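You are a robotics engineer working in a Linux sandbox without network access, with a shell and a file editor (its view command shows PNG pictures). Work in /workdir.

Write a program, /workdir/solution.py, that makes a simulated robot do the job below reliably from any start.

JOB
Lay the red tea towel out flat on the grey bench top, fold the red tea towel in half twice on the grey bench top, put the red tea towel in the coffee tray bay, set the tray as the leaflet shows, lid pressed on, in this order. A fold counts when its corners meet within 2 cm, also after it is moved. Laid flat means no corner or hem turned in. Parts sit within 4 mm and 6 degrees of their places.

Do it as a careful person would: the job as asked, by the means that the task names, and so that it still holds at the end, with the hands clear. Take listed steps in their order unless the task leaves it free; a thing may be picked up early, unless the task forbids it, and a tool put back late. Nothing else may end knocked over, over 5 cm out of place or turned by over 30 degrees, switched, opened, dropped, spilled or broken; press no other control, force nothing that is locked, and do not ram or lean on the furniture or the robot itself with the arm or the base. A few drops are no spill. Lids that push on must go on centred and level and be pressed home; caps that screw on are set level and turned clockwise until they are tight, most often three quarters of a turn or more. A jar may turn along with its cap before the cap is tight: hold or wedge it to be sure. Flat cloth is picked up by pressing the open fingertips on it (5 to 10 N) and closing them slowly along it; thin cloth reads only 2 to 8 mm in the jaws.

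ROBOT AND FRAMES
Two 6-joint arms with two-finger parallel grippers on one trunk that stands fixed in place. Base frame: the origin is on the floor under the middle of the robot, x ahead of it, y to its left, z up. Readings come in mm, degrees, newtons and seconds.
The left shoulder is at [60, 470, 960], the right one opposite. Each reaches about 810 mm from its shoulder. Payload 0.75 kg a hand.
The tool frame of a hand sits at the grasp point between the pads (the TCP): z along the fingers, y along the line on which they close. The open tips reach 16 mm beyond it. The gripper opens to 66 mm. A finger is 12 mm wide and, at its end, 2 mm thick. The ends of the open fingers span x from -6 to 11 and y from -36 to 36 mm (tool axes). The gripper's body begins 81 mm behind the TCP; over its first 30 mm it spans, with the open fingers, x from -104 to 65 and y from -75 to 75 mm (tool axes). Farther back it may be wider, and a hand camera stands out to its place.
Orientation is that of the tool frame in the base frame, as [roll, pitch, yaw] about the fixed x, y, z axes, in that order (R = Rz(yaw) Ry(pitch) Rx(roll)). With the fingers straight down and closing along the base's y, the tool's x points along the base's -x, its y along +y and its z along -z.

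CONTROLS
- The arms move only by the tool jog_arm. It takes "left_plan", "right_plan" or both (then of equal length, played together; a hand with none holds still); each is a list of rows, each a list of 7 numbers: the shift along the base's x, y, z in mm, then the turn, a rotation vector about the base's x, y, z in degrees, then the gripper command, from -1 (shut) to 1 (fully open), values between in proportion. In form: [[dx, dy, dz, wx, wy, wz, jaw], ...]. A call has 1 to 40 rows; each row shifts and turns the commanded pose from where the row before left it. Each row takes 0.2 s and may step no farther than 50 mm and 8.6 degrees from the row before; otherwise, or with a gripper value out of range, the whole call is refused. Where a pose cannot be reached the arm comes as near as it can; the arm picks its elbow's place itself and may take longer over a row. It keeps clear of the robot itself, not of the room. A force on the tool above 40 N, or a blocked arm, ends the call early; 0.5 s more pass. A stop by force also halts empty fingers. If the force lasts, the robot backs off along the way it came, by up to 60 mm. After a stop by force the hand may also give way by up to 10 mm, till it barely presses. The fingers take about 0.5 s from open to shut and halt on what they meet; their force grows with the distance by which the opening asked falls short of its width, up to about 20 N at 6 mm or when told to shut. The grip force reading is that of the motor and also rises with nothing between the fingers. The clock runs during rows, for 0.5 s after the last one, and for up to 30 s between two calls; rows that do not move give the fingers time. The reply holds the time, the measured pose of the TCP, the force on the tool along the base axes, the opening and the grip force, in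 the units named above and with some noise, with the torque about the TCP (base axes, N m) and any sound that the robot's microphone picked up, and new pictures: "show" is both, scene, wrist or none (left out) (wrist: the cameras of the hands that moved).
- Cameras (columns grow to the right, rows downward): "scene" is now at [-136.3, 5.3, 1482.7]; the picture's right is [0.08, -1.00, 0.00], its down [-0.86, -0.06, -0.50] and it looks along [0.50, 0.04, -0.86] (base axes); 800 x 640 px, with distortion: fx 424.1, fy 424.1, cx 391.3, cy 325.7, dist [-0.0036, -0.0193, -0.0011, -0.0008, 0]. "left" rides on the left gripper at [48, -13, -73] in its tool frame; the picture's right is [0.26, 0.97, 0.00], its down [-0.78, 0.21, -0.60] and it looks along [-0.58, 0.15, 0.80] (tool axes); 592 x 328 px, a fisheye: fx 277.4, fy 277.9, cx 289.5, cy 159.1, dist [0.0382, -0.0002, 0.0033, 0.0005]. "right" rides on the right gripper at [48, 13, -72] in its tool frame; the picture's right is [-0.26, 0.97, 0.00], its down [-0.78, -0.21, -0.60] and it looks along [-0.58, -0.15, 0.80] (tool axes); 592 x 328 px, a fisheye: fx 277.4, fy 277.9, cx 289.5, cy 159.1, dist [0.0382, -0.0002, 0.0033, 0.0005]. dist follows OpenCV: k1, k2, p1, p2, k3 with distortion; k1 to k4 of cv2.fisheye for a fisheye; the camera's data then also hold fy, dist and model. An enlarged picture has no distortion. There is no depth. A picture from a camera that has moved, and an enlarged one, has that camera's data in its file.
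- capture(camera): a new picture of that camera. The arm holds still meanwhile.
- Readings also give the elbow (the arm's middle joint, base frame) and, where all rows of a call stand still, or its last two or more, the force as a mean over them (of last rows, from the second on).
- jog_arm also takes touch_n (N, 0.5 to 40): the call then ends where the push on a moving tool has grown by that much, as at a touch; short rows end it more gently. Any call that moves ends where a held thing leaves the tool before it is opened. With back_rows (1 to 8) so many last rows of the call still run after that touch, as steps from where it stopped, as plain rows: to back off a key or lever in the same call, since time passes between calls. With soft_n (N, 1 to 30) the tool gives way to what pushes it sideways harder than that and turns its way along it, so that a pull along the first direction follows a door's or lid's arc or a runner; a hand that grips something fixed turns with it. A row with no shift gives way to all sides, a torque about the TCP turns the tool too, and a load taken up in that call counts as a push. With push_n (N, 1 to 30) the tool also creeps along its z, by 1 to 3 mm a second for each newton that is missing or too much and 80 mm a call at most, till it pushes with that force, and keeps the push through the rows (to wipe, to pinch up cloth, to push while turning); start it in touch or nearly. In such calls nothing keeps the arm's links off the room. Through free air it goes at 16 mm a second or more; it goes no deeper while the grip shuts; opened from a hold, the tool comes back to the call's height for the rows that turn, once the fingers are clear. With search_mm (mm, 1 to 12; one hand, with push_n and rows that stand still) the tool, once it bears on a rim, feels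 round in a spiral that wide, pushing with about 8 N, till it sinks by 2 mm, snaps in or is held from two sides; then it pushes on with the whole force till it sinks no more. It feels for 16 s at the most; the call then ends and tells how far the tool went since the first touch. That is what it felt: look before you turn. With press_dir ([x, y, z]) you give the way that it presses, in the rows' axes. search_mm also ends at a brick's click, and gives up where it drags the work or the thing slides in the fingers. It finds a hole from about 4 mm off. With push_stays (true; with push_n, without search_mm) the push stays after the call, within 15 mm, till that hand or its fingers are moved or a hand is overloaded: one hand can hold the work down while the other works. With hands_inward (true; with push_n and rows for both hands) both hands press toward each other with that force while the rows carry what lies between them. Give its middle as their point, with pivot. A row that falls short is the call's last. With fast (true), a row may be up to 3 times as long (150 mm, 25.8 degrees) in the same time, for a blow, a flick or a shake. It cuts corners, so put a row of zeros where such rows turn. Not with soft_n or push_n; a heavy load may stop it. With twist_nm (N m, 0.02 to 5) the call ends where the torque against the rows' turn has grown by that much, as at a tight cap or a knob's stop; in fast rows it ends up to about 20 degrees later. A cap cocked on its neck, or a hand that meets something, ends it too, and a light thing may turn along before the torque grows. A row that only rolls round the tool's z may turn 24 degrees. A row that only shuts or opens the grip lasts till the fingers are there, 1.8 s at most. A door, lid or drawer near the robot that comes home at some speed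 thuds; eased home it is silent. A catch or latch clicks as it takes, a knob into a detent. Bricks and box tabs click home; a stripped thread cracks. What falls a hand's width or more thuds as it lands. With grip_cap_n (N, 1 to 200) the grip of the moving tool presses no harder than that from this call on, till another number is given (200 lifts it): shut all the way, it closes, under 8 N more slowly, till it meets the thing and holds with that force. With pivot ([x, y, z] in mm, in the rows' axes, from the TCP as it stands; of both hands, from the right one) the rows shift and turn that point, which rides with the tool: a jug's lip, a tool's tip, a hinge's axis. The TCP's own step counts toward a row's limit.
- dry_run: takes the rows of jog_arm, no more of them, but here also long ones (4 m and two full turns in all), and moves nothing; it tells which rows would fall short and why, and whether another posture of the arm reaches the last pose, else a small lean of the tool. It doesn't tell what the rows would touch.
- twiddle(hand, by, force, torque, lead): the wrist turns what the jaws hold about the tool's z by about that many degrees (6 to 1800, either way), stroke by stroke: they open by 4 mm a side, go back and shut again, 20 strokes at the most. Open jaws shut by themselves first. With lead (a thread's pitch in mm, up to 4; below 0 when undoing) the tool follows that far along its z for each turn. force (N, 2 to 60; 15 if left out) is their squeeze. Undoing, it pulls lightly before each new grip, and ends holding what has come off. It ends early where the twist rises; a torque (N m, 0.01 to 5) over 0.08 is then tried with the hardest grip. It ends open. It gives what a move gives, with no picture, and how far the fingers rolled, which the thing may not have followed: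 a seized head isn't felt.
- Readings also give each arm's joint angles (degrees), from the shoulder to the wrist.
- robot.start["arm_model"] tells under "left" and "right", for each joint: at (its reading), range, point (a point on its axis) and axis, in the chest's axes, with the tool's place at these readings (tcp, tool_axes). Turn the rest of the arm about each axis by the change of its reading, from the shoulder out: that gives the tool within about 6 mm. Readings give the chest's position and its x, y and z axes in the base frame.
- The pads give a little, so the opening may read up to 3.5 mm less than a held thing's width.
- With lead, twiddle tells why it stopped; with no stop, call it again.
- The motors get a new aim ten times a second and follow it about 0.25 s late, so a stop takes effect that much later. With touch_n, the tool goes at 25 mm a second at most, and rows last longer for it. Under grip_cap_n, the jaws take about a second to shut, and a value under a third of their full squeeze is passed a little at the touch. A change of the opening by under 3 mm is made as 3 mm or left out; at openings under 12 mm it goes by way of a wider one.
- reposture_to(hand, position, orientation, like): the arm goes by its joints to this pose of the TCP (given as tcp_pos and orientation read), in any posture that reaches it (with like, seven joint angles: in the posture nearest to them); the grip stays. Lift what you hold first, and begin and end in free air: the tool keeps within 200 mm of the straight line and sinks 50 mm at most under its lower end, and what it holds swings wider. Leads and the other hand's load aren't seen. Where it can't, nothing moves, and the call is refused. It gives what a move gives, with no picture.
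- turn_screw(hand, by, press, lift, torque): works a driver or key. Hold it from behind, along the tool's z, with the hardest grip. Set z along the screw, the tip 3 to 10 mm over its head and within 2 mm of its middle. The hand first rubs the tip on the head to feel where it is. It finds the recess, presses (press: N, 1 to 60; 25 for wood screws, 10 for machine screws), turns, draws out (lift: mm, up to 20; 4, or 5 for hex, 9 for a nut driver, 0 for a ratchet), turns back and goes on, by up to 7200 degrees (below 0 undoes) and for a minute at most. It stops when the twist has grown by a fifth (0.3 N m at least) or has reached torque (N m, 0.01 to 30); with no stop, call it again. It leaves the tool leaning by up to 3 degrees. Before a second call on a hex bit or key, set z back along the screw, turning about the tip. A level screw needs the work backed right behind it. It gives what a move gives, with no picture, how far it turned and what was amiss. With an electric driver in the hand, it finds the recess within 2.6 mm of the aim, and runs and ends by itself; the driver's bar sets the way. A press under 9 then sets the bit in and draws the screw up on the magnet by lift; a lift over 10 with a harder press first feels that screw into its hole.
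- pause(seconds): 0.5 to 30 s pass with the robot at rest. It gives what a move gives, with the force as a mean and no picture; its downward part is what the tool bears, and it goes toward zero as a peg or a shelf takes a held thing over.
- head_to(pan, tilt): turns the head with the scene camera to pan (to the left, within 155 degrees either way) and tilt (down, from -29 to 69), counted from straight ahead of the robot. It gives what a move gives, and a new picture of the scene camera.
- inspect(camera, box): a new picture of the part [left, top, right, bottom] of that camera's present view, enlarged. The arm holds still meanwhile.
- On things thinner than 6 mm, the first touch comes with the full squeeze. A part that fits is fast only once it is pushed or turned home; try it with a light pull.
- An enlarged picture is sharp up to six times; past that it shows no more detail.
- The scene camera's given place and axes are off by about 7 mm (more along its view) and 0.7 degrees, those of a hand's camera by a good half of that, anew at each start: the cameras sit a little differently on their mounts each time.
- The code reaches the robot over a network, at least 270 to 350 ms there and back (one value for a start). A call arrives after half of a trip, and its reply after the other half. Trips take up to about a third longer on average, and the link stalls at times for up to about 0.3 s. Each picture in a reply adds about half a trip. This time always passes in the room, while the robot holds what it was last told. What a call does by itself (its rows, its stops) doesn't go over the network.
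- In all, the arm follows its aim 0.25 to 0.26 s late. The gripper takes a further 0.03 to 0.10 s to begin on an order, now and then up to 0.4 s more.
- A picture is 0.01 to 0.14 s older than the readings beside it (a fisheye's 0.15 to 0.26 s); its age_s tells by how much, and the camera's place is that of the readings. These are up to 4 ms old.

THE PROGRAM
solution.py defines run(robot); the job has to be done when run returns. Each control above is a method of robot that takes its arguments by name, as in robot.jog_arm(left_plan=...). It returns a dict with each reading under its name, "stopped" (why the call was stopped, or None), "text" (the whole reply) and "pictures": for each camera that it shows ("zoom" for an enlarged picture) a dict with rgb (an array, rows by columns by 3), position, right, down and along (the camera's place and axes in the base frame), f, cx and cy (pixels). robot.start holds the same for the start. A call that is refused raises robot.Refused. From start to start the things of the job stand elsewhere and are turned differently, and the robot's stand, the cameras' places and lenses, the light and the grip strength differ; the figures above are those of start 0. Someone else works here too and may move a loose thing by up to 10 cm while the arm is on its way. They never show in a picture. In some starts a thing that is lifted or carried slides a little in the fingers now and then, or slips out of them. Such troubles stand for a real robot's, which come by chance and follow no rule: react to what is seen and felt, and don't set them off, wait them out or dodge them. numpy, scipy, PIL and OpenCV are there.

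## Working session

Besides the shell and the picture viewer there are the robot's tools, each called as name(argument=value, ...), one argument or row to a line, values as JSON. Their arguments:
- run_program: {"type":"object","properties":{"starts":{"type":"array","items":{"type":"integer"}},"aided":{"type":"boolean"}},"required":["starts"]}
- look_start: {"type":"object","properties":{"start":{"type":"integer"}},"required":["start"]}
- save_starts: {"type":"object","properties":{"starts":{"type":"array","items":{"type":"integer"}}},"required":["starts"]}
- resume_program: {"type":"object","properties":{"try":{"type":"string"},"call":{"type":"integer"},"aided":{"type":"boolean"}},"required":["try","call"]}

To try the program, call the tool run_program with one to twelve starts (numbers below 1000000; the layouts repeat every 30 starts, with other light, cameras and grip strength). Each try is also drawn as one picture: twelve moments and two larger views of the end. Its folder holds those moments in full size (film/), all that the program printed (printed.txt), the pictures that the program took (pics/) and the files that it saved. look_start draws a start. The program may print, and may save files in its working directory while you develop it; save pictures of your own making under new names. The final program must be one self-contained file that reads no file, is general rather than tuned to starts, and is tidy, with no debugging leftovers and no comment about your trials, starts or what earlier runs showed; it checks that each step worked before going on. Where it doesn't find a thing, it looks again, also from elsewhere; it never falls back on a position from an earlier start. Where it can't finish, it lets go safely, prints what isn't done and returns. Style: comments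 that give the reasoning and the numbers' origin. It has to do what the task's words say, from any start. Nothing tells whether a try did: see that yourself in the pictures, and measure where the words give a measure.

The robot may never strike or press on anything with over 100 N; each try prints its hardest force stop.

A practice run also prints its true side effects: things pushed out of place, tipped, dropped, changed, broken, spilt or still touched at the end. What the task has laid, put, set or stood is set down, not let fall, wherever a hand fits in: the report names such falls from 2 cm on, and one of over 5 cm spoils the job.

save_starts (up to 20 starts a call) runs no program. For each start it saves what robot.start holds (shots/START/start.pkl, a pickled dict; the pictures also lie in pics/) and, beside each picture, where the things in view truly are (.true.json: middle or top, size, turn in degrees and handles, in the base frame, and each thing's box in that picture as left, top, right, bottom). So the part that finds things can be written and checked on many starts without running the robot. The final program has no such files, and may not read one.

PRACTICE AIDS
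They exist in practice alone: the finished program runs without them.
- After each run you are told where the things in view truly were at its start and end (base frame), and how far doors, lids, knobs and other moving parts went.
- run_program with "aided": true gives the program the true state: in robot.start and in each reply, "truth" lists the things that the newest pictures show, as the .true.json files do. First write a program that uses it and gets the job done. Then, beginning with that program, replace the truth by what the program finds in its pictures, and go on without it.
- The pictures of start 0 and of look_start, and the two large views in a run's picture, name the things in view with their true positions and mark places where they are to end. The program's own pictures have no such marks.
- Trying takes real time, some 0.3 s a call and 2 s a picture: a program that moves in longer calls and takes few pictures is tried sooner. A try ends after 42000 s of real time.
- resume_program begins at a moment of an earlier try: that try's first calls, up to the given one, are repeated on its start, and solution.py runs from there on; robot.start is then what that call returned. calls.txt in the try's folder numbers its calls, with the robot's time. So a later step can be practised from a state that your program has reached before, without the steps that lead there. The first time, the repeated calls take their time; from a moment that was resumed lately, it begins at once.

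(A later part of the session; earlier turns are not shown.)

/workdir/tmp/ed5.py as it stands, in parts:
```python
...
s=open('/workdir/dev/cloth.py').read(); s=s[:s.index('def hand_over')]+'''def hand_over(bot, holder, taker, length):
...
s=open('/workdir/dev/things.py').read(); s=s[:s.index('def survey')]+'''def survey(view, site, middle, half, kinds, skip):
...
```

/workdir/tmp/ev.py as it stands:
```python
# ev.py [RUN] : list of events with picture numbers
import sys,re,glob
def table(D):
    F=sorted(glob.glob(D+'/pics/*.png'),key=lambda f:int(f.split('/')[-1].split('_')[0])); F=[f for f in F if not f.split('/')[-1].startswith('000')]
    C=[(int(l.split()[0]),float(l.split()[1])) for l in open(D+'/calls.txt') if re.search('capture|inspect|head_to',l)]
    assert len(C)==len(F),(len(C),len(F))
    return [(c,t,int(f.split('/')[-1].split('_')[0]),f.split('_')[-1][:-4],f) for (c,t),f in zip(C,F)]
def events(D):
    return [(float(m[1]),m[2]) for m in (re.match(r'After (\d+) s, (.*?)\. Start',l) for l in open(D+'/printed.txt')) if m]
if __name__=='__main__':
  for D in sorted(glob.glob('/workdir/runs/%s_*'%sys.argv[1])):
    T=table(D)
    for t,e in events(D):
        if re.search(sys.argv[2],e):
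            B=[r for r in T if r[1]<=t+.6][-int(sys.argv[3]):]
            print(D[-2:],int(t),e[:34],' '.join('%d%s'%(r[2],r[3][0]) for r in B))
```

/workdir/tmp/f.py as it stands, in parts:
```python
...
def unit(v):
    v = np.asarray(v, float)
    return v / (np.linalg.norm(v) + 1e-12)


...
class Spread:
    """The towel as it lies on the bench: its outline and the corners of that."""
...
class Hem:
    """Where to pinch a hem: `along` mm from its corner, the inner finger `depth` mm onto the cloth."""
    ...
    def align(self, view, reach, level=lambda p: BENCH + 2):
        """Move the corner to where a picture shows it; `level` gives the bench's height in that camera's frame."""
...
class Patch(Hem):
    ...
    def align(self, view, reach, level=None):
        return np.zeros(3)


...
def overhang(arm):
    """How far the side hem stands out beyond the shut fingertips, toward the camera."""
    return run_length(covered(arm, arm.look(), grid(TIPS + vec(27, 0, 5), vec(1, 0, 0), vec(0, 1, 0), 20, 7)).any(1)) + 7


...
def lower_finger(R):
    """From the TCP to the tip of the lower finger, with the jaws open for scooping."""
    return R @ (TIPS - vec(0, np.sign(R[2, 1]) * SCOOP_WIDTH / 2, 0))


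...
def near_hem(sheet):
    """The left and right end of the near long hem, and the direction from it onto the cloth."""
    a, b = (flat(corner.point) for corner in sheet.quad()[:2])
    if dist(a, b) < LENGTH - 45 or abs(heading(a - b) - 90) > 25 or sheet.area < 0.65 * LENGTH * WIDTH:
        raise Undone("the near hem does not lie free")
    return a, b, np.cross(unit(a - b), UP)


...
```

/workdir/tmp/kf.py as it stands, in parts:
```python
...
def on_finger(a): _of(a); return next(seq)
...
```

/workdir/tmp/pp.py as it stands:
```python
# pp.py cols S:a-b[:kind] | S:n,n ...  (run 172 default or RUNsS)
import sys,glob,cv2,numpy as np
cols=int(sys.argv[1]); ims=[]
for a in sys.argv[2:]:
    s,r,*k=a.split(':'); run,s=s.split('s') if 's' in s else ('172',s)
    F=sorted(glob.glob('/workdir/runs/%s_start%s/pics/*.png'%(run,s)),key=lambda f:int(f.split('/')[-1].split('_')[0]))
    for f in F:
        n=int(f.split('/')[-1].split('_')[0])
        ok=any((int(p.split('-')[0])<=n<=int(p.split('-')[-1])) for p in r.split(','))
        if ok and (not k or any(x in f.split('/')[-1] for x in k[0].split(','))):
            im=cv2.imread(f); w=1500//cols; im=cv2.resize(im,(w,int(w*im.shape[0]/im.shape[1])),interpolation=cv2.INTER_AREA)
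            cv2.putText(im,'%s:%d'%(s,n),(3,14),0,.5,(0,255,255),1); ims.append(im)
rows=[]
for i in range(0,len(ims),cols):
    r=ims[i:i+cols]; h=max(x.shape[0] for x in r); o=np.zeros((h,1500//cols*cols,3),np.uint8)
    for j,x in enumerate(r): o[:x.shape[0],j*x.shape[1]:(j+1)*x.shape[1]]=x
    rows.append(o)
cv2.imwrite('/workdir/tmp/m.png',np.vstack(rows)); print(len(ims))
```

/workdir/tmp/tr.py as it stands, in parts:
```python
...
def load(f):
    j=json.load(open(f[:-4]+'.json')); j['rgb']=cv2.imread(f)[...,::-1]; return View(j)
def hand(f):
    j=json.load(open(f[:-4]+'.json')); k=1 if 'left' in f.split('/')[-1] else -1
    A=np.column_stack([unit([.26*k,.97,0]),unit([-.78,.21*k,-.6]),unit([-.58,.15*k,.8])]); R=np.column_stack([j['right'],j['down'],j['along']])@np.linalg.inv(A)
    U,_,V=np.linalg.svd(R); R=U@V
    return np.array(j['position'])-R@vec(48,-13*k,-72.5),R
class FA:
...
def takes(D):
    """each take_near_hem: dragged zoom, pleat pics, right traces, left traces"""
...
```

```bash
cd /workdir; time python3 tmp/tr.py 172
```

```text
60  170 b [357. -73.] hd  -1 pleat   26 1 entry  180  -49 z 738 off   6 lies 24 R [3] L [4] OK
60  400 b [359. -72.] hd  -0 pleat   26 1 entry  186  -57 z 738 off   6 lies 36 R [3] L [4] OK
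60 1037 b [361. -49.] hd  -1 pleat    4 1 entry  183  -58 z 738 off   0 lies 28 R [4] L [3] OK
60 1115 b [369. -74.] hd   1 pleat   19 1 entry  171  -53 z 738 off   3 lies 36 R [4] L [4] OK
60 1195 b [359. -70.] hd  -1 pleat   22 1 entry  156  -43 z 738 off   6 lies 33 R [3] L [4] OK
60 1340 b [361. -74.] hd   1 pleat   12 1 entry  175  -58 z 738 off   1 lies 37 R [4] L [4] OK
60 1420 b [364. -69.] hd   1 pleat   26 1 entry  156  -43 z 738 off   5 lies 39 R [2] L [6] OK
60 1775 b [357. -73.] hd  -1 pleat   26 1 entry  166  -42 z 738 off   3 lies 33 R [4] L [6] OK
60 1857 b [364. -72.] hd   0 pleat   28 1 entry  156  -53 z 738 off   6 lies 35 R [4] L [6] OK
60 2216 b [365. -71.] hd   1 pleat   27 1 entry  155  -58 z 738 off  -1 lies  0 R [1, 2] L [5] OK
60 2577 b [360. -54.] hd  -0 pleat   24 1 entry  183  -55 z 738 off   7 lies 30 R [4] L [5] OK
60 2656 b [359. -69.] hd  -1 pleat   26 1 entry  170  -33 z 738 off   5 lies 24 R [4] L [5] OK
60 2828 b [360. -69.] hd   2 pleat   14 1 entry  180  -59 z 738 off   5 lies 30 R [4] L [3] OK
60 2903 b [362. -70.] hd  -0 pleat   29 1 entry  185  -45 z 738 off   7 lies 24 R [4] L [6] OK
61  146 b [ 358. -182.] hd  -2 pleat    9 1 entry  206  -60 z 742 off  -3 lies  0 R [1, 1] L [] --
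61  530 b [ 366. -192.] hd  -0 pleat   21 1 entry  208  -46 z 741 off  17 lies 10 R [4] L [6] OK
61  614 b [ 372. -199.] hd   1 pleat   12 1 entry  203  -71 z 741 off  -1 lies 25 R [4] L [4] OK
62  220 b [ 361. -199.] hd  -0 pleat   -1 1 entry  204  -61 z 740 off -25 lies 27 R [5] L [5] OK
62  309 b [ 365. -191.] hd   0 pleat    9 1 entry  208  -64 z 742 off -35 lies 13 R [2] L [5] OK
62  705 b [ 361. -195.] hd  -1 pleat    2 1 entry  206  -64 z 741 off -24 lies 46 R [4] L [4, 2] OK
62  804 b [ 365. -195.] hd   0 pleat    7 2 entry  211  -65 z 740 off  -4 lies 26 R [5, 5] L [6] OK
62 1051 b [ 364. -199.] hd   1 pleat    2 1 entry  201  -66 z 741 off -22 lies 45 R [3] L [5, 5] --
62 1245 b [ 360. -199.] hd  -1 pleat   -2 1 entry  207  -54 z 741 off -27 lies  6 R [1, 1] L [] --
62 1384 b [ 365. -197.] hd   1 pleat    6 1 entry  206  -62 z 740 off  -7 lies 24 R [3] L [5] OK
62 1465 b [ 366. -189.] hd   1 pleat    8 1 entry  208  -67 z 741 off -17 lies 41 R [3] L [5, 3] OK
62 1682 b [ 365. -193.] hd   0 pleat    5 1 entry  205  -66 z 741 off -17 lies 35 R [3] L [5] OK
62 1761 b [ 364. -195.] hd   0 pleat    5 1 entry  196  -63 z 741 off -15 lies 37 R [4] L [5] OK
63  173 b [ 364. -203.] hd  -0 pleat   13 1 entry  161  -46 z 741 off   2 lies 23 R [3] L [4] OK
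63  258 b [ 366. -206.] hd  -0 pleat   10 1 entry  189  -63 z 741 off  -8 lies 46 R [2] L [3] OK
63 1079 b [ 364. -209.] hd  -0 pleat   12 1 entry  188  -61 z 741 off   4 lies 37 R [3] L [4] OK
63 1155 b [ 368. -206.] hd   1 pleat   13 1 entry  183  -56 z 741 off   9 lies 25 R [3] L [4] OK
63 1233 b [ 366. -205.] hd   0 pleat   17 1 entry  171  -64 z 741 off  -4 lies 40 R [3] L [5] OK
63 1509 b [ 363. -207.] hd  -0 pleat   12 1 entry  189  -61 z 741 off  -7 lies 42 R [3] L [6] OK
63 1590 b [ 366. -210.] hd  -0 pleat    8 1 entry  208  -59 z 741 off  15 lies  7 R [2, 1] L [] --
63 1735 b [ 366. -203.] hd   1 pleat   13 1 entry  181  -60 z 741 off   6 lies 27 R [4] L [4] OK
63 1812 b [ 365. -205.] hd  -0 pleat   19 1 entry  196  -60 z 741 off  13 lies 25 R [3] L [4] OK
63 1887 b [ 362. -202.] hd  -0 pleat   15 1 entry  179  -59 z 741 off  -5 lies 40 R [2] L [3] OK
63 2113 b [ 366. -211.] hd  -0 pleat   14 1 entry  192  -57 z 741 off   7 lies 26 R [4] L [3] OK
63 2189 b [ 366. -207.] hd   0 pleat   14 1 entry  184  -61 z 741 off   7 lies 31 R [4] L [4] OK
63 2497 b [ 365. -208.] hd  -0 pleat   17 1 entry  170  -51 z 741 off   8 lies 24 R [4] L [7] OK
64  291 b [ 364. -123.] hd  -1 pleat    6 1 entry  198  -61 z 742 off -12 lies 39 R [4] L [5] OK
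64  377 b [ 363. -128.] hd   0 pleat    5 1 entry  192  -61 z 741 off -12 lies 34 R [2] L [5] OK
64  456 b [ 360. -124.] hd  -0 pleat    6 1 entry  185  -59 z 741 off -13 lies 41 R [4] L [6] OK
64  672 b [ 361. -125.] hd   0 pleat    4 1 entry  180  -60 z 741 off  -6 lies 30 R [4] L [6] OK
64  755 b [ 368. -130.] hd   1 pleat    3 1 entry  195  -66 z 741 off -14 lies 39 R [2] L [5] OK
65  315 b [ 358. -201.] hd  -0 pleat   13 1 entry  169  -55 z 742 off  -2 lies 44 R [3] L [6, 4] OK
65  785 b [ 363. -195.] hd   0 pleat   10 1 entry  175  -53 z 742 off   6 lies 40 R [3] L [6] OK
65  866 b [ 363. -194.] hd  -0 pleat   13 1 entry  178  -56 z 742 off   7 lies 24 R [3] L [4] OK
66  146 b [ 360. -156.] hd  -1 pleat   20 1 entry  189  -60 z 746 off -12 lies 41 R [3] L [7, 5] --
66  362 b [ 354. -161.] hd  -0 pleat   12 1 entry  183  -44 z 746 off   1 lies 23 R [5] L [8] OK
66  454 b [ 362. -158.] hd   1 pleat   18 1 entry  188  -61 z 747 off  -3 lies 38 R [4] L [8, 6] --
66  643 b [ 362. -159.] hd   5 pleat   15 1 entry  194  -58 z 746 off  -4 lies 33 R [3] L [8, 6] --
66  933 b [ 358. -158.] hd  -1 pleat   15 1 entry  187  -60 z 746 off  -2 lies 44 R [4] L [8, 4] OK
66 1041 b [ 362. -158.] hd  -1 pleat   25 1 entry  183  -47 z 746 off   7 lies 30 R [4] L [1, 6] OK
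67  240 b [ 359. -205.] hd  -1 pleat   21 1 entry  188  -18 z 750 off  -9 lies 51 R [5] L [8, 6] OK
67  360 b [ 359. -199.] hd  -1 pleat   19 1 entry  190  -56 z 750 off   4 lies 44 R [4] L [8, 5] OK
67  475 b [ 362. -199.] hd  -1 pleat   20 1 entry  209  -43 z 750 off   2 lies 13 R [1, 1] L [] --
67  616 b [ 368. -206.] hd   0 pleat   -2 1 entry  210  -37 z 750 off  -6 lies 18 R [1, 1] L [] --
67  809 b [ 366. -194.] hd   1 pleat   13 1 entry  210  -44 z 750 off  -2 lies 19 R [1, 1] L [] --
67 1002 b [ 368. -204.] hd   2 pleat   21 1 entry  208  -34 z 750 off  -3 lies 25 R [5] L [7] OK
67 1089 b [ 360. -201.] hd  -0 pleat   19 1 entry  199  -56 z 750 off   1 lies  8 R [1, 1] L [] --
67 1228 b [ 369. -207.] hd   1 pleat   20 1 entry  181  -35 z 750 off  -9 lies 43 R [4] L [8, 6] OK
67 1342 b [ 360. -200.] hd  -0 pleat   18 1 entry  206  -58 z 750 off   5 lies 14 R [1, 1] L [] --
67 1481 b [ 352. -190.] hd  -2 pleat   22 1 entry  194  -35 z 750 off  -5 lies 46 R [4] L [6] OK
67 1565 b [ 363. -201.] hd   0 pleat   15 1 entry  206  -56 z 750 off   6 lies 36 R [4] L [7] OK
67 1649 b [ 365. -206.] hd   0 pleat   17 1 entry  209  -33 z 750 off -14 lies 20 R [4, 1] L [] --
67 1818 b [ 362. -200.] hd  -0 pleat   22 1 entry  211  -44 z 750 off   6 lies 41 R [1, 4] L [6] OK
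67 2202 b [ 366. -175.] hd  -0 pleat    5 1 entry  200  -55 z 750 off   1 lies 26 R [4] L [4] OK
67 2282 b [ 366. -202.] hd  -0 pleat   -5 1 entry  188  -53 z 750 off  -6 lies 51 R [5] L [3] OK
67 2362 b [ 364. -199.] hd   0 pleat   15 1 entry  195  -31 z 750 off  -1 lies 34 R [5] L [8] OK
67 2683 b [ 360. -195.] hd  -2 pleat   12 1 entry  210  -56 z 750 off  -4 lies 29 R [2, 6] L [6] OK
67 2785 b [ 367. -201.] hd   0 pleat   18 1 entry  183  -46 z 750 off  -2 lies 39 R [4] L [6] OK
67 3125 b [ 358. -200.] hd  -0 pleat   18 1 entry  212  -49 z 750 off   3 lies  6 R [1, 5] L [] --
68  213 b [ 365. -187.] hd   0 pleat    7 2 entry  172  -33 z 744 off  -7 lies 20 R [4] L [7] OK
68  526 b [ 367. -189.] hd   1 pleat   14 1 entry  216  -45 z 744 off  -4 lies  7 R [1, 1] L [] --
68  731 b [ 366. -187.] hd  -0 pleat    8 1 entry  192  -70 z 744 off  -5 lies 41 R [3] L [5, 4] OK
68  833 b [ 362. -184.] hd  -1 pleat   12 1 entry  187  -43 z 744 off  -6 lies 29 R [2] L [5] OK
68 1094 b [ 361. -183.] hd  -1 pleat   13 1 entry  192  -50 z 744 off   0 lies 38 R [4] L [6] OK
68 1540 b [ 359. -187.] hd  -1 pleat   12 1 entry  193  -41 z 744 off  -1 lies 39 R [4] L [6] OK
69  149 b [ 360. -193.] hd  -0 pleat   20 1 entry  205  -38 z 748 off   3 lies 20 R [5] L [7] OK
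69  246 b [ 362. -197.] hd  -0 pleat   26 1 entry  206  -38 z 748 off   3 lies 21 R [5] L [5] OK
69  476 b [ 362. -187.] hd  -0 pleat   29 1 entry  192  -43 z 748 off  24 lies 44 R [4] L [5] OK
69  560 b [ 368. -194.] hd   0 pleat   22 1 entry  209  -39 z 748 off   6 lies  0 R [1, 1] L [] --
69  742 b [ 365. -199.] hd   0 pleat   21 1 entry  198  -44 z 748 off   7 lies 30 R [5] L [5] OK
69 1289 b [ 362. -187.] hd  -0 pleat   25 1 entry  210  -31 z 748 off   9 lies  0 R [1, 1] L [4] OK
69 1376 b [ 363. -192.] hd  -0 pleat   24 1 entry  208  -56 z 748 off  12 lies 22 R [4] L [6] OK
69 1459 b [ 362. -191.] hd  -1 pleat   27 1 entry  210  -25 z 747 off   7 lies  0 R [1, 1] L [] --
69 1625 b [ 370. -202.] hd   1 pleat   19 1 entry  207  -32 z 748 off   3 lies 25 R [6] L [6] OK
69 1713 b [ 365. -194.] hd   1 pleat   28 1 entry  206  -32 z 748 off   3 lies  0 R [1, 1] L [] --
69 1932 b [ 363. -197.] hd   0 pleat   25 1 entry  205  -29 z 747 off  -3 lies  0 R [1, 1] L [] --
69 2116 b [ 368. -201.] hd   1 pleat   19 1 entry  207  -44 z 748 off   4 lies  6 R [5] L [7] OK
69 2202 b [ 362. -193.] hd  -0 pleat   26 1 entry  207  -29 z 748 off   8 lies  0 R [1, 1] L [] --
69 2368 b [ 368. -199.] hd   0 pleat    0 1 entry  206  -37 z 748 off -10 lies  0 R [1, 1] L [] --
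69 2516 b [ 364. -196.] hd  -0 pleat   22 1 entry  203  -42 z 747 off   6 lies 20 R [5] L [6] OK
69 2602 b [ 361. -186.] hd  -0 pleat   23 1 entry  207  -39 z 747 off   7 lies 23 R [5] L [7] OK
69 2881 b [ 368. -203.] hd   1 pleat   12 1 entry  212  -19 z 748 off  -2 lies  1 R [6, 1] L [] --
69 3055 b [ 365. -195.] hd  -0 pleat   20 1 entry  206  -36 z 748 off  -6 lies  0 R [1, 1] L [] --
70  150 b [ 366. -161.] hd  -0 pleat   10 1 entry  189  -63 z 742 off  -1 lies 38 R [3] L [4] OK
70  576 b [ 361. -158.] hd  -1 pleat   11 1 entry  175  -60 z 742 off  -4 lies 13 R [1, 3] L [4] OK
70  668 b [ 364. -158.] hd  -1 pleat    7 1 entry  185  -64 z 742 off -11 lies 43 R [3] L [5] OK
70  750 b [ 364. -159.] hd  -0 pleat   12 1 entry  172  -64 z 742 off  -5 lies 13 R [1, 3] L [4] OK
70 1044 b [ 360. -161.] hd  -1 pleat   10 1 entry  182  -61 z 742 off -11 lies 44 R [1, 2] L [5] OK
70 1137 b [ 366. -164.] hd   0 pleat    9 1 entry  187  -64 z 742 off  -6 lies 39 R [4] L [6] OK
70 1399 b [ 368. -165.] hd   1 pleat   11 1 entry  172  -46 z 742 off  -1 lies 29 R [4, 4] L [6] OK
70 1505 b [ 363. -161.] hd   0 pleat    6 1 entry  175  -64 z 742 off  -7 lies 46 R [4] L [4] OK
70 1584 b [ 362. -163.] hd  -0 pleat   10 1 entry  170  -53 z 741 off  -3 lies 39 R [5] L [7] OK
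70 1824 b [ 402. -185.] hd   9 pleat   -6 1 entry  174  -59 z 742 off -27 lies 22 R [2, 1] L [] --
70 1997 b [ 365. -140.] hd  -3 pleat   -9 1 entry  188  -65 z 742 off -17 lies 45 R [4] L [5] OK
70 2077 b [ 362. -160.] hd   0 pleat    2 1 entry  173  -62 z 742 off  -9 lies 51 R [3, 5] L [] --
70 2260 b [ 414. -182.] hd   8 pleat  -12 1 entry  146  -57 z 743 off -35 lies 32 R [1] L [5] OK
70 2335 b [ 364. -161.] hd  -0 pleat    4 1 entry  182  -65 z 742 off -13 lies 49 R [3] L [5] OK
70 2413 b [ 366. -162.] hd   0 pleat    6 1 entry  164  -61 z 742 off  -5 lies 34 R [4] L [6] OK
70 2603 b [ 368. -164.] hd   1 pleat    7 1 entry  181  -66 z 742 off  -6 lies 41 R [3] L [6] OK
70 2683 b [ 366. -165.] hd   0 pleat    3 1 entry  183  -64 z 742 off -16 lies 49 R [3] L [5] OK
70 2761 b [ 362. -161.] hd  -1 pleat   11 1 entry  173  -59 z 742 off  -2 lies 33 R [3] L [4] OK
70 2943 b [ 359. -142.] hd  -3 pleat  -16 1 entry  185  -60 z 742 off -13 lies 28 R [4] L [7, 5] OK
70 3051 b [ 359. -159.] hd  -1 pleat    8 1 entry  186  -62 z 742 off -12 lies 40 R [3] L [1, 5] OK
71  150 b [ 361. -148.] hd   0 pleat   13 1 entry  203  -54 z 744 off  -4 lies 16 R [4] L [5] OK
real	0m5.198s
user	0m5.125s
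sys	0m0.482s
```

```bash
cd /workdir; cat > tmp/tr2.py <<'E'
from tr import *
for D in sorted(glob.glob('/workdir/runs/172_*')):
    o='';ol=''
    for t in takes(D):
        try: a,b,u=near_hem(Spread(load(t['z'][4])))
        except Undone: continue
        v=unit(a-b); g=t['R'][0]
        h=Hem(b+42*v-15*u,v,u); s=h.align(load(g[1][4]),55); o+=' %d%s'%(s@v,'' if t['L'] else '!')
        if t['L']:
            h=Hem(a-25*v-15*u,-v,u); s=h.align(load(t['L'][0][1][4]),55); ol+=' %d/%d%s'%(-s@v,len(t['L'][0])-3,'' if t['ok'] else '!')
    print(D[-2:],'R',o); print('   L',ol)
E
cd tmp; python3 tr2.py; grep -n -i -E "reach|LIMIT" ../dev/dbg.py | cut -c1-260; grep -h -i -E "out of reach|meet the rob" ../runs/1{6[5-9],70,71}_*/printed.txt | sed -E 's/[0-9]+/N/g' | cut -c1-250 | sort | uniq -c | sort -rn | head -12; python3 pp.py 4 66:184-231:left
```

```text
60 R  -2 0 0 -13 -29 -6 -28 -18 -27 -30 -1 -16 -2 0
   L  -30/4 -32/4 -30/3 -26/4 -32/4 -23/4 -25/6 -24/6 -27/6 -29/5 -31/5 -28/5 -27/3 -32/6
61 R  27! 26 20
   L  -10/6 -9/4
62 R  28 29 32 24 15 40! 29 22 27 14
   L  -16/5 -21/5 -10/4 2/6 -11/5! -2/5 -16/5 -13/5 -10/5
63 R  -17 1 2 -4 -12 2 17! -4 9 -9 3 -3 -17
   L  -19/4 -21/3 -24/4 -31/4 -10/5 -9/6 -38/4 -22/4 -22/3 -38/3 -23/4 -9/7
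64 R  14 12 3 0 15
   L  7/5 8/5 16/6 23/6 7/5
65 R  -14 -10 -3
   L  0/6 6/6 -12/4
66 R  10 2 5 13 6 2
   L  8/7! 9/8 6/8! 28/8! 13/8 11/1
67 R  6 5 27! 25! 28! 29 19! 0 19! 11 21 51! 28 40 3 11 28 2 27!
   L  8/8 8/8 7/7 4/8 -10/6 6/7 -11/6 3/4 8/3 6/8 10/6 -6/6
68 R  -7 25! 13 3 12 6
   L  4/7 -7/5 -3/5 -14/6 -14/6
69 R  32 32 4 27! 12 29 24 23! 19 22! 43! 34 38! 40! 15 19 23! 48!
   L  1/7 -19/5 -16/5 -14/5 -16/4 -5/6 -16/6 0/7 -9/6 -12/7
70 R  10 -1 10 -3 4 10 -3 -3 -2 -9! 11 0! -29 4 -10 4 6 -2 9 11
   L  -9/4 2/4 2/5 0/4 -3/5 10/6 6/6 6/4 5/7 0/5 12/5 0/5 4/6 6/6 7/5 1/4 17/7 34/1
71 R  35
   L  -13/5
      1 Starting the towel again: it lies out of reach
18
```

View /workdir/tmp/m.png

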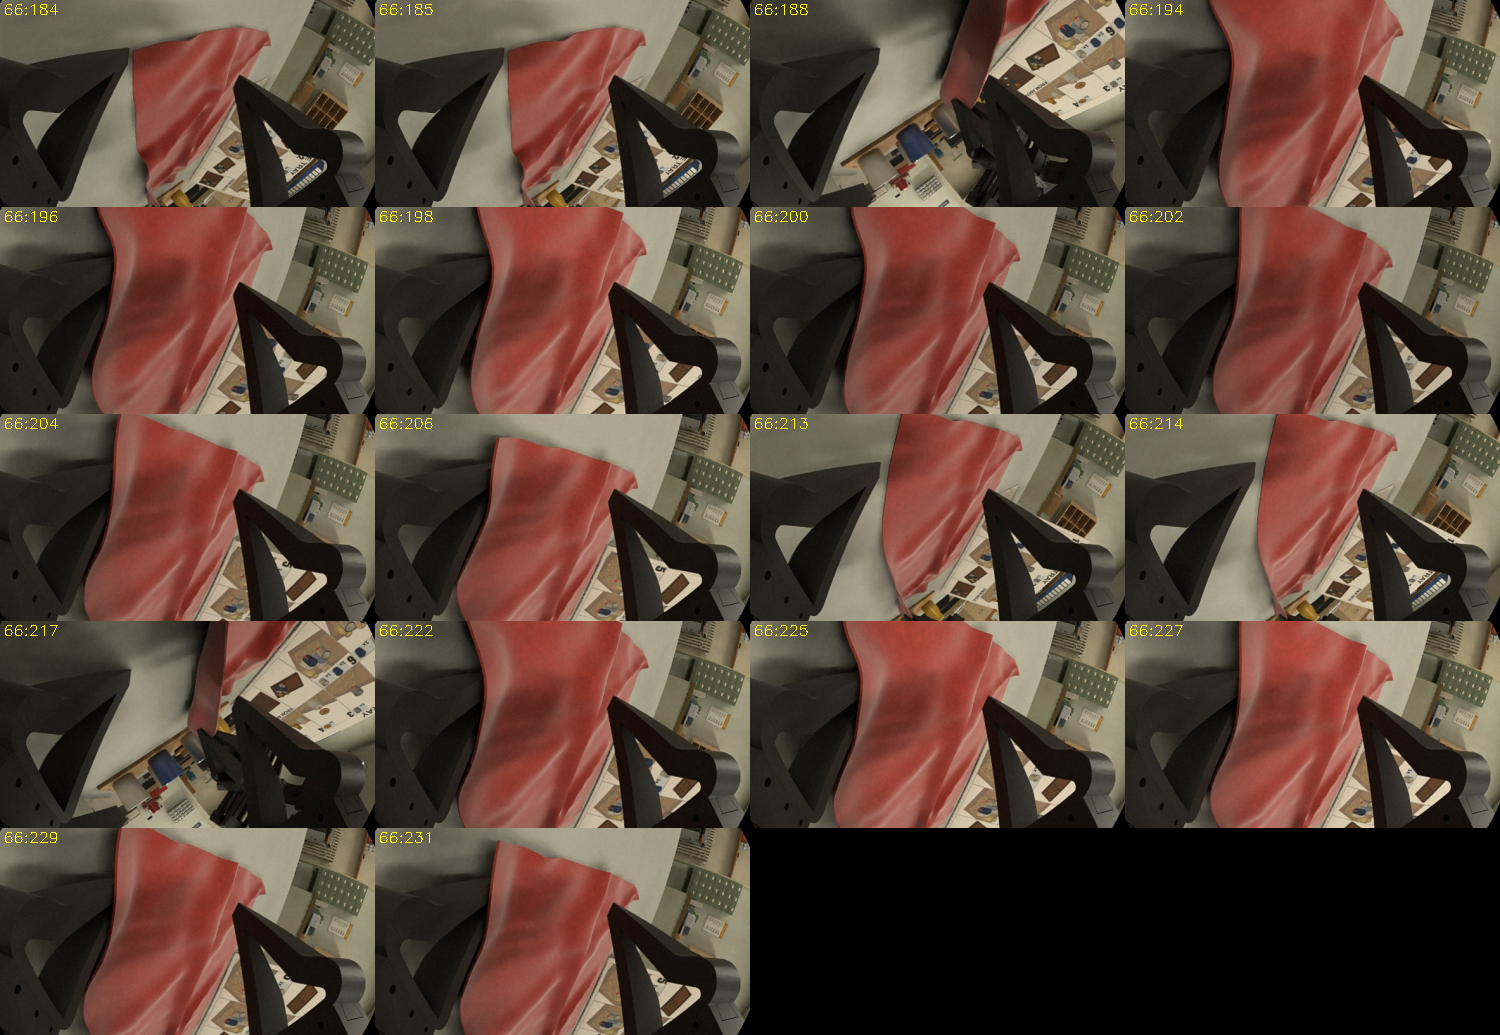

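```bash
cd /workdir; cat > tmp/tr3.py <<'E'
from tr import *
ok={'R':[],'L':[]}
for D in sorted(glob.glob('/workdir/runs/172_*')):
    for t in takes(D):
      for k in 'RL':
        for i,g in enumerate(t[k]):
            good=i==len(t[k])-1 and (t['ok'] if k=='L' else bool(t['L']))
            looks=g[3:-1] if good and k=='L' else g[3:]
            m=[on_finger(FA(r[4])) for r in looks]
            if not m: continue
            if good: ok[k].append(m[-1][0])
            elif len(m)>1 or m[0][0]>=3:
                p,R=hand(looks[-1][4])
                print(D[-2:],k,i,looks[-1][2],' '.join('%d,%d'%x[::-1] for x in m),p+lower_finger(R))
for k in ok: print(k,sorted(ok[k]))
E
cd tmp; python3 tr3.py
```

```text
62 L 0 759 40,51 40,51 40,51 32,51 [348. 149. 750.]
62 R 0 853 40,26 40,24 40,23 40,24 26,22 [ 356. -110.  746.]
62 L 0 1102 40,51 40,51 40,51 40,51 23,51 [353. 156. 750.]
62 L 1 1126 40,51 40,51 40,51 40,51 11,51 [339. 159. 749.]
62 R 0 1271 40,6 [362. -54. 746.]
62 R 1 1285 40,4 [356. -31. 747.]
62 L 0 1516 40,51 40,51 40,51 40,51 17,51 [367. 161. 750.]
63 R 0 1616 40,7 30,0 [366. -99. 743.]
63 R 1 1631 40,7 [360. -76. 745.]
65 L 0 371 40,46 40,45 40,45 40,44 32,38 18,48 [373. 169. 750.]
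66 L 0 206 40,43 40,34 40,29 40,33 40,34 40,34 27,29 [376. 206. 751.]
66 L 1 231 40,39 40,37 40,32 40,31 31,31 [377. 204. 750.]
66 L 0 517 40,30 40,36 40,35 40,27 40,30 40,30 40,29 26,24 [389. 214. 751.]
66 L 1 543 40,35 40,31 40,33 40,34 40,30 21,26 [370. 210. 750.]
66 L 0 700 40,51 40,26 40,24 40,23 40,23 40,21 40,18 40,18 [354. 196. 750.]
66 L 1 724 40,39 40,30 40,35 40,33 40,29 28,28 [364. 208. 751.]
66 L 0 993 40,32 40,39 40,39 40,32 40,27 40,32 40,31 25,30 [386. 209. 750.]
67 L 0 306 40,46 40,41 40,43 40,41 40,41 40,39 40,37 31,34 [386. 166. 747.]
67 L 0 424 40,30 40,39 40,38 40,39 40,45 40,37 40,29 30,32 [393. 165. 747.]
67 R 0 502 40,13 [375. -67. 756.]
67 R 1 516 11,23 [377. -38. 755.]
67 R 0 642 40,18 [383. -78. 755.]
67 R 1 657 40,6 [380. -54. 756.]
67 R 0 835 40,19 [371. -64. 755.]
67 R 1 850 40,20 [365. -32. 756.]
67 R 0 1115 40,8 [362. -80. 755.]
67 R 1 1129 40,7 [360. -48. 756.]
67 L 0 1289 40,43 40,41 40,43 40,45 40,41 40,37 40,32 20,19 [373. 167. 747.]
67 R 0 1367 40,14 [360. -79. 756.]
67 R 0 1678 40,20 40,19 40,22 26,19 [385. -85. 756.]
67 R 1 1693 40,30 [375. -48. 755.]
67 R 0 1842 40,41 [378. -69. 754.]
67 R 0 2708 40,29 29,25 [359. -78. 752.]
67 R 0 3151 40,6 [366. -71. 756.]
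67 R 1 3173 40,46 40,51 40,51 40,51 21,51 [351. -96. 756.]
68 R 0 550 40,7 [375. -55. 750.]
68 L 0 784 40,51 40,51 40,49 40,49 33,51 [386. 166. 754.]
69 R 0 2915 40,1 40,22 40,19 40,28 34,30 25,30 [ 398. -129.  755.]
70 R 0 601 40,13 [360. -59. 746.]
70 R 0 775 40,13 [356. -61. 747.]
70 R 0 1070 40,44 [355. -53. 748.]
70 R 0 1431 40,29 40,35 40,25 27,24 [ 378. -101.  748.]
70 R 0 1852 40,22 29,20 [ 381. -108.  745.]
70 R 1 1867 40,23 [359. -92. 747.]
70 R 0 2105 40,51 32,48 27,39 [356. -78. 749.]
70 R 1 2128 32,24 40,25 40,31 32,34 22,10 [355. -91. 748.]
70 L 0 3001 40,44 40,14 40,7 40,9 40,0 32,0 28,0 [373. 202. 752.]
70 L 0 3094 40,4 [396. 116. 747.]
R [0, 0, 6, 11, 18, 19, 21, 22, 23, 24, 25, 25, 25, 25, 25, 27, 28, 28, 29, 29, 30, 30, 30, 30, 30, 30, 31, 31, 31, 32, 32, 32, 32, 33, 33, 33, 33, 34, 34, 34, 34, 34, 34, 34, 34, 34, 34, 34, 34, 34, 34, 34, 35, 35, 35, 36, 36, 36, 36, 36, 36, 37, 37, 37, 37, 37, 37, 37, 37, 38, 38, 38, 39, 39, 39, 39, 41, 41, 41, 41, 41, 41, 42, 42, 42, 43, 43, 45, 47, 48, 48, 49, 49, 49, 50, 50, 51]
L [15, 17, 19, 19, 21, 21, 22, 22, 23, 23, 23, 24, 24, 25, 25, 27, 27, 28, 28, 29, 29, 30, 30, 30, 30, 30, 30, 31, 31, 31, 31, 32, 32, 32, 32, 32, 33, 33, 33, 34, 34, 34, 34, 34, 34, 34, 34, 34, 34, 34, 34, 34, 35, 35, 35, 36, 36, 37, 37, 37, 37, 37, 37, 37, 38, 39, 39, 39, 39, 39, 40, 40, 41, 41, 43, 45, 46, 49, 49, 51, 51, 51, 51, 51, 51, 51, 51, 51, 51, 51, 51, 51, 51]
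```

```bash
cd /workdir; grep -H " trace " runs/1{68,69,70,71}_*/printed.txt | sed -E 's/runs.//; s/.printed.txt//; s/_start/s/' > tmp/traces.txt; wc -l < tmp/traces.txt; awk '{print $NF}' tmp/traces.txt | sort -n | uniq -c | tr -s ' \n' ' '; echo; awk '$NF<0.8' tmp/traces.txt | cut -c1-170; python3 tmp/pp.py 4 67:1842,1693,835,850,642,502 70:1070,601,775 69:580-586,1485,1739
```

```text
0

11
```

View /workdir/tmp/m.png

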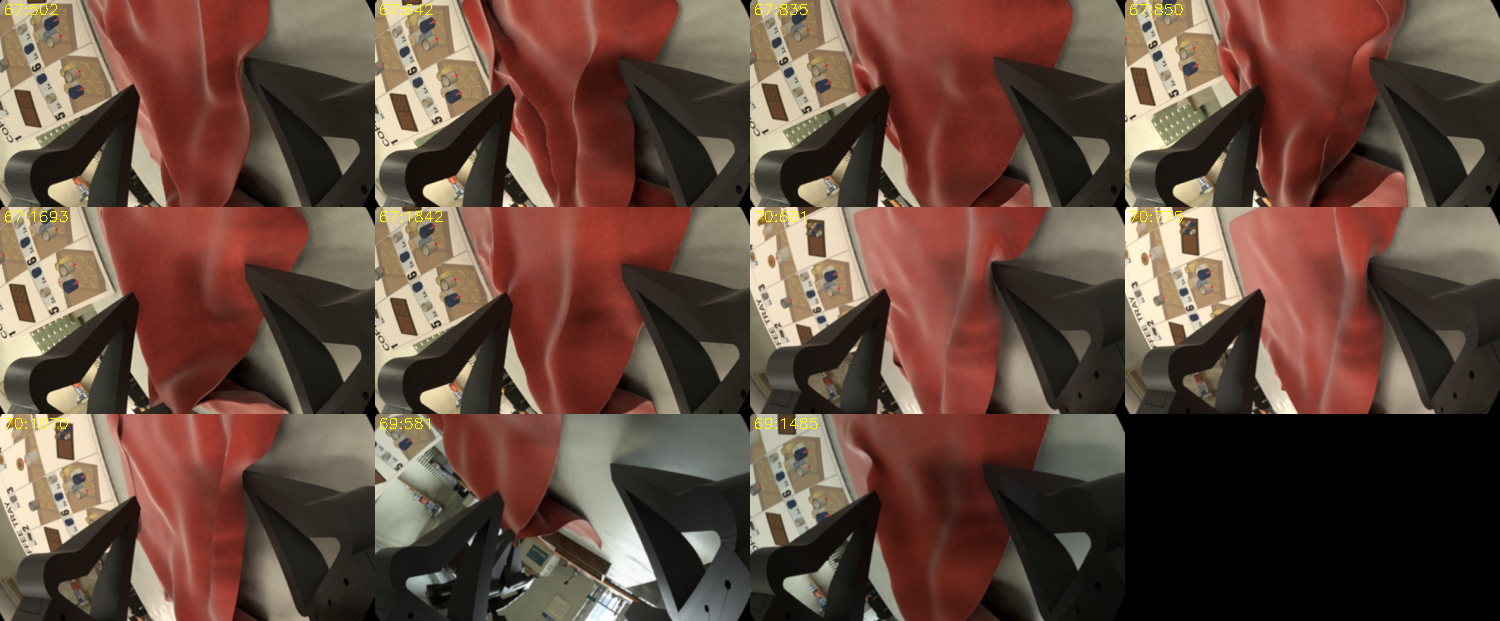

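```bash
cd /workdir; cat tl.sh; ls runs/171_start49; F=$(ls runs/171_start49 | grep -i log | head -1); grep -H " trace " runs/1{68,69,70,71}_*/$F | sed -E 's/runs.//; s/.log.txt//; s/_start/s/' > tmp/traces.txt; wc -l < tmp/traces.txt; awk '{print $NF}' tmp/traces.txt | sort -n | uniq -c | tr -s ' \n' ' '; echo; awk '$NF<0.8' tmp/traces.txt | grep -E "^17" | cut -c1-170;  grep -h LIMIT runs/1{69,70,71}_*/$F | sed -E 's/[0-9]+/N/g' | cut -c1-200 | sort | uniq -c | sort -rn | head; sed -n 1,45p dev/dbg.py | cut -c1-230
```

```text
#!/bin/bash
# tl.sh run [grep]: towel logs
for d in /workdir/runs/$1_*; do echo "#### ${d##*/}"; grep -v "torque grew\|^scene\|\^\^\|File \"solution.py\", line [0-9]*, in run\|try: _run" $d/log.txt | grep -E "${2:-.}" | sed -E 's/ +/ /g' | cut -c1-${W:-170}; done
calls.txt
film
film.png
log.txt
pics
printed.txt
solution.py
265
 25 0.0 1 1.2 1 1.3 6 1.4 3 1.5 51 1.6 40 1.7 48 1.8 43 1.9 18 2.0 1 2.1 1 2.2 1 2.3 1 2.6 1 10.8 1 62.5 1 62.8 2 62.9 2 63.0 1 63.7 1 63.8 1 64.1 3 65.5 1 65.6 2 65.9 6 66.0 3 66.1 
170s46:247    trace r [-19.7  54.7] floor 743 entry 125 off 5 end 40 32:  40,5 40,4 20,5 w 0.0
170s47:235    trace l [  1.2 -11. ] floor 747 entry 300 off 16 end -4 33:  40,27 40,30 40,18 40,21 40,23 40,22 28,23 w 0.0
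171s27:208    trace r [ -8.3 -26.9] floor 742 entry 140 off 8 end 18 25:  E16 M33 40,29 40,28 40,31 40,30 21,30 w 0.0
171s27:357    trace l [ -3.9 -16. ] floor 744 entry 300 off 20 end -15 33:  E16 M4 40,29 40,30 40,18 40,12 40,17 40,19 40,19 14,0 w 0.0
171s30:336    trace r [-19.9  -5.3] floor 738 entry 140 off -4 end 40 30:  E0 M9 40,4 40,10 26,12 w 0.0
171s30:359    trace r [-4.  -3.1] floor 738 entry 140 off 10 end 29 34:  E0 M33 40,12 40,0 40,0 23,0 w 0.0
171s42:394    trace l [ 6.1 -3.9] floor 750 entry 300 off 29 end -4 27:  E51 M49 40,38 40,29 40,24 40,20 40,21 40,19 28,22 w 0.0
171s48:289    trace r [-8.   4.1] floor 747 entry 140 off 12 end 18 31:  E8 M3 40,14 40,20 40,22 40,19 23,31 w 0.0
import pickle
np.set_printoptions(precision=1,suppress=True,linewidth=170)
_f=open('log.txt','w'); _n=[0]
def L(*a): print(*a,file=_f,flush=True)
_call=Bot.call
class Cut(Exception): pass
def _c(self,control,**k):
    if self.now['clock']>P.get('T',1e9): raise Cut()
    r=_call(self,control,**k); _n[0]+=1; _b[0]=self
    if r.get('stopped'): L('   STOP',_n[0],r['stopped'][:100])
    for l in r['text'].split('\n'):
        if 'sound' in l or 'short' in l: L('   ',_n[0],l[:140])
    for a in ('left','right'):
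        q=self.now[a+'_joint angles']; bad=q[5]<0 or abs(q[4])>170
        if bad!=_flip.get(a,False): L('   FLIP',_n[0],a,q); _flip[a]=bad
    return r
_b=[0]; _flip={}; P={}; _t=[]
Bot.call=_c
def st(a,tag=''): L(_n[0],tag,a.bot.now['clock'],a.name[0],'p',a.p,'F',a.force,'w',a.width,a.bot.now[a.name+'_grasp_force'])
def towel(b):
    t=[x for x in b.now.get('truth',[]) if x['name']=='red tea towel']
    return t[0] if t else None
def pt(b,tag=''):
    t=towel(b); L(_n[0],tag,'t=%.0f'%b.now['clock'],t and ' '.join('%d,%d,%d'%(c[0],c[1],c[2]-740) for c in t['own_corners'])+' top %d open %.2f'%(t['top_z']-740,t['lies_open']))
def corners(b): return np.array(towel(b)['own_corners'],float) if towel(b) else np.zeros((4,3))
def near(b,p):
    C=corners(b); return flat(C[np.argmin(np.hypot(*(C-p)[:,:2].T))])
def thing(b,n): return [x for x in b.now['truth'] if x['name']==n][0]
def look(b,tag,yc=-30):
    v=b.zoom(vec(430,yc,740),400); s=Spread(v); pt(b,tag)
    L('  area %.0f'%(s.area/1000),[(c.point[:2].astype(int).tolist(),int(c.angle),int(c.blunt)) for c in s.corners]); return s
_k=[0]
def dbg(im): _k[0]+=1; cv2.imwrite('dbg%03d.png'%_k[0],im)
def show(v,item,curves=None):
    im=v.rgb[...,::-1].copy()
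    for c,col in ((curves,(255,0,255)),(item.shape.outline(item.pose[None],v.position),(0,255,0))):
        if c is not None:
            for p in v.pixel(c).reshape(-1,2):
                if abs(p).max()<2000: cv2.circle(im,tuple(int(x) for x in p*16),12,col,-1,cv2.LINE_AA,4)
    _k[0]+=1; cv2.imwrite('dbg%03d_%03d.jpg'%(_k[0],_n[0]),im)
def tr(b,item,goal):
    if 'truth' not in b.now: return
    T=[x for x in b.now['truth'] if x['name'] in('espresso cup','sugar pot','milk flask','sugar pot lid') and (x['name']=='sugar pot lid')==(item.kind=='lid')]; t=[x for x in b.now['truth'] if x['name']=='coffee tray']
    if not T or not t: return
    c=(item.top+item.foot)/2; x=min(T,key=lambda x:dist(x['centre'],c)); rings=placed(RINGS,[*t[0]['centre'][:2],t[0]['yaw']+90]); ring=min(rings,key=lambda r:dist(r,goal.top))
```

```bash
cd /workdir; cat > tmp/tr4.py <<'E'
from tr import *
for D in sorted(glob.glob('/workdir/runs/172_*')):
    T=table(D); o='';r=''
    for t in takes(D):
        if not t['ok']: continue
        g=t['L'][-1]; m=on_finger(FA(g[-2][4])); o+=' %d>%d'%(m[1],overhang(FA(g[-1][4],1.7)))+('[%d]'%g[-1][2] if D[-2:] in('66','62') else '')
        m=on_finger(FA(t['R'][-1][-1][4])); r+=' %d>%d'%(m[1],overhang(FA(T[t['end']-1][4],1.7)))
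    print(D[-2:],'L',o); print('   R',r)
E
cd tmp; python3 tr4.py; python3 pp.py 4 66:206,213,231,517,524,543 62:759,766,1102,1126 67:306,313; awk '$1>=200 && $1<=216' ../runs/172_start66/calls.txt | tr '\n' ';'
```

```text
60 L  40>29 40>30 40>43 40>31 40>31 40>28 40>19 40>23 40>26 40>25 32>43 40>23 40>42 40>23
   R  32>34 30>31 32>24 33>30 29>28 33>30 34>35 28>18 25>29 26>33 23>22 32>24 29>25 25>18
61 L  40>19 40>28
   R  23>18 24>19
62 L  40>22[281] 40>28[363] 40>43[776] 40>23[902] 40>24[1437] 40>36[1535] 40>25[1734] 40>26[1814]
   R  28>23 23>18 30>30 26>30 31>37 31>26 26>29 24>27
63 L  40>28 40>37 40>29 40>26 40>31 40>25 40>31 40>31 40>36 40>30 40>37 32>26
   R  29>37 32>30 33>33 26>39 29>33 25>33 23>32 31>29 32>23 31>26 28>24 30>27
64 L  40>33 40>22 40>26 40>30 40>22
   R  24>26 32>32 26>24 29>28 28>31
65 L  40>28 40>24 40>26
   R  28>33 24>26 28>31
66 L  33>8[426] 40>33[1014] 40>16[1111]
   R  24>20 27>29 26>36
67 L  40>16 40>24 40>24 40>10 40>20 40>33 40>21 33>29 40>43 40>19 40>24 40>23
   R  27>27 30>31 23>21 20>35 40>35 18>33 34>31 29>33 28>19 23>35 23>23 40>34
68 L  40>26 40>34 40>27 40>15 40>17
   R  27>28 27>33 32>35 28>31 28>30
69 L  40>21 40>23 40>27 40>24 40>23 40>23 40>25 40>24 40>21 40>16
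   R  30>29 31>34 30>27 29>30 28>41 27>32 17>28 28>28 29>28 31>28
70 L  40>26 40>29 40>29 40>29 40>21 40>26 40>21 40>39 40>18 40>37 40>16 40>23 40>19 32>16 40>35 40>29 40>7 40>23
   R  27>28 30>37 29>30 28>34 28>31 25>22 29>24 30>29 28>22 24>21 31>36 23>13 29>27 29>30 24>18 30>39 28>24 23>21
71 L  40>23
   R  32>29
12
200 429.4 s jog_arm;201 430.7 s jog_arm;202 432.4 s jog_arm;203 438.5 s jog_arm;204 441.5 s jog_arm;205 445.6 s jog_arm;206 451.1 s jog_arm;207 453.6 s jog_arm;208 455.4 s pause;209 455.8 s inspect;210 458.5 s jog_arm;211 460.4 s pause;212 462.3 s jog_arm;213 462.7 s capture;214 464.1 s jog_arm;215 464.5 s capture;216 466.0 s jog_arm;
```

View /workdir/tmp/m.png

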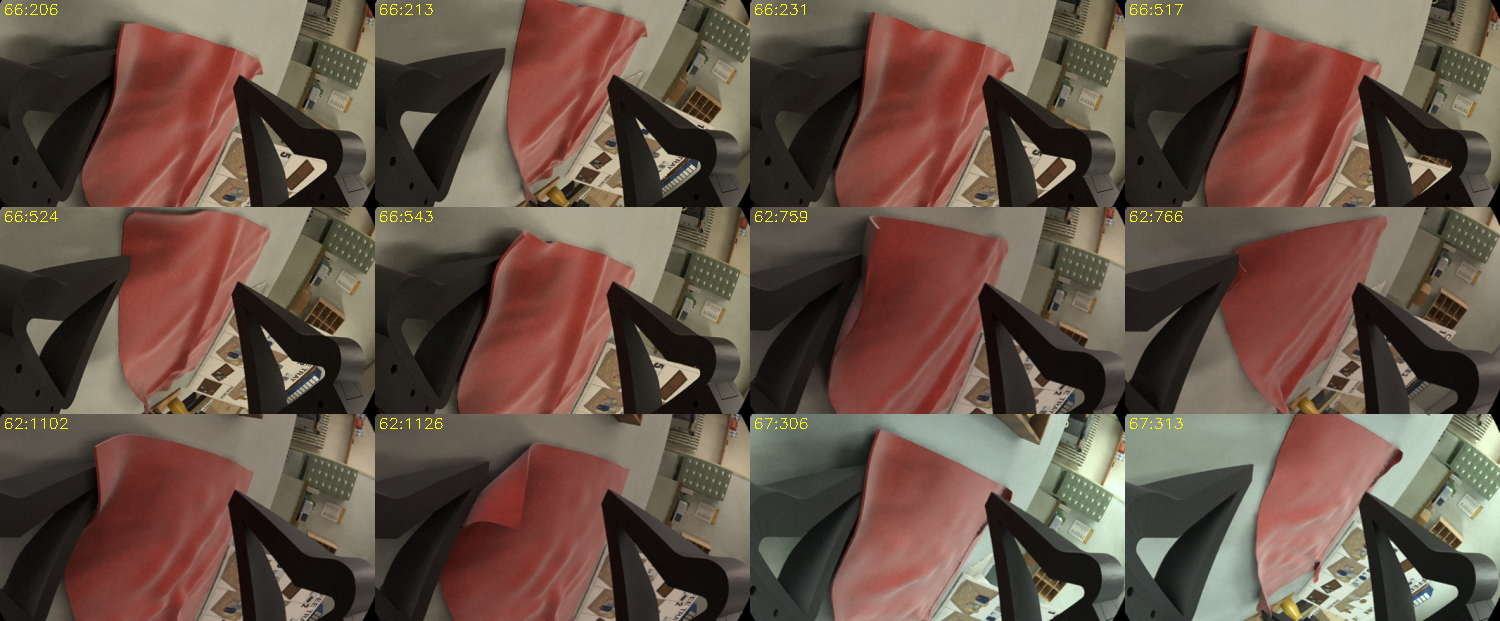

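```bash
cd /workdir; cat > tmp/tr4.py <<'E'
from tr import *
for D in sorted(glob.glob('/workdir/runs/172_*')):
    T=table(D); o=''
    for t in takes(D):
        if not t['ok']: continue
        g=t['L'][-1]; m=on_finger(FA(g[-1][4])); x=T[t['end']-2]; o+=' %d,%d>%d'%(m[1],m[0],overhang(FA(x[4],1.7)))+('[%d]'%x[2] if D[-2:] in('66',) else '')
    print(D[-2:],'L',o)
E
cd tmp; python3 tr4.py
```

```text
60 L  26,26>29 32,39>31 40,40>42 26,29>32 31,6>31 31,35>35 24,23>24 23,20>28 27,29>30 23,34>22 29,31>43 30,28>31 29,43>43 25,25>24
61 L  29,17>26 30,24>35
62 L  30,51>26 31,51>19 40,51>43 30,51>32 31,51>33 40,51>43 29,51>30 32,51>31
63 L  31,18>35 31,34>41 28,30>28 27,20>32 31,23>34 28,25>23 29,23>42 26,23>37 30,28>42 27,25>34 40,29>43 28,25>27
64 L  40,36>39 28,35>24 28,34>20 31,30>32 28,42>26
65 L  30,34>32 31,33>30 31,29>33
66 L  21,19>26[431] 40,34>29[1018] 31,31>21[1115]
67 L  26,25>15 34,32>20 33,35>7 26,28>14 24,14>18 30,37>7 29,30>27 40,37>42 25,51>43 31,38>7 24,41>19 33,26>24
68 L  40,49>39 27,48>40 29,48>35 25,37>18 26,51>17
69 L  33,27>27 31,41>23 33,34>30 30,38>28 32,36>24 28,39>27 26,34>30 31,39>24 29,39>27 30,35>31
70 L  32,24>30 31,21>28 27,20>31 32,26>27 24,23>23 25,17>26 26,22>28 29,28>43 25,25>23 31,39>43 26,22>16 25,25>7 26,23>25 20,10>16 40,30>38 30,32>32 30,2>22 25,27>13
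71 L  23,34>23
```

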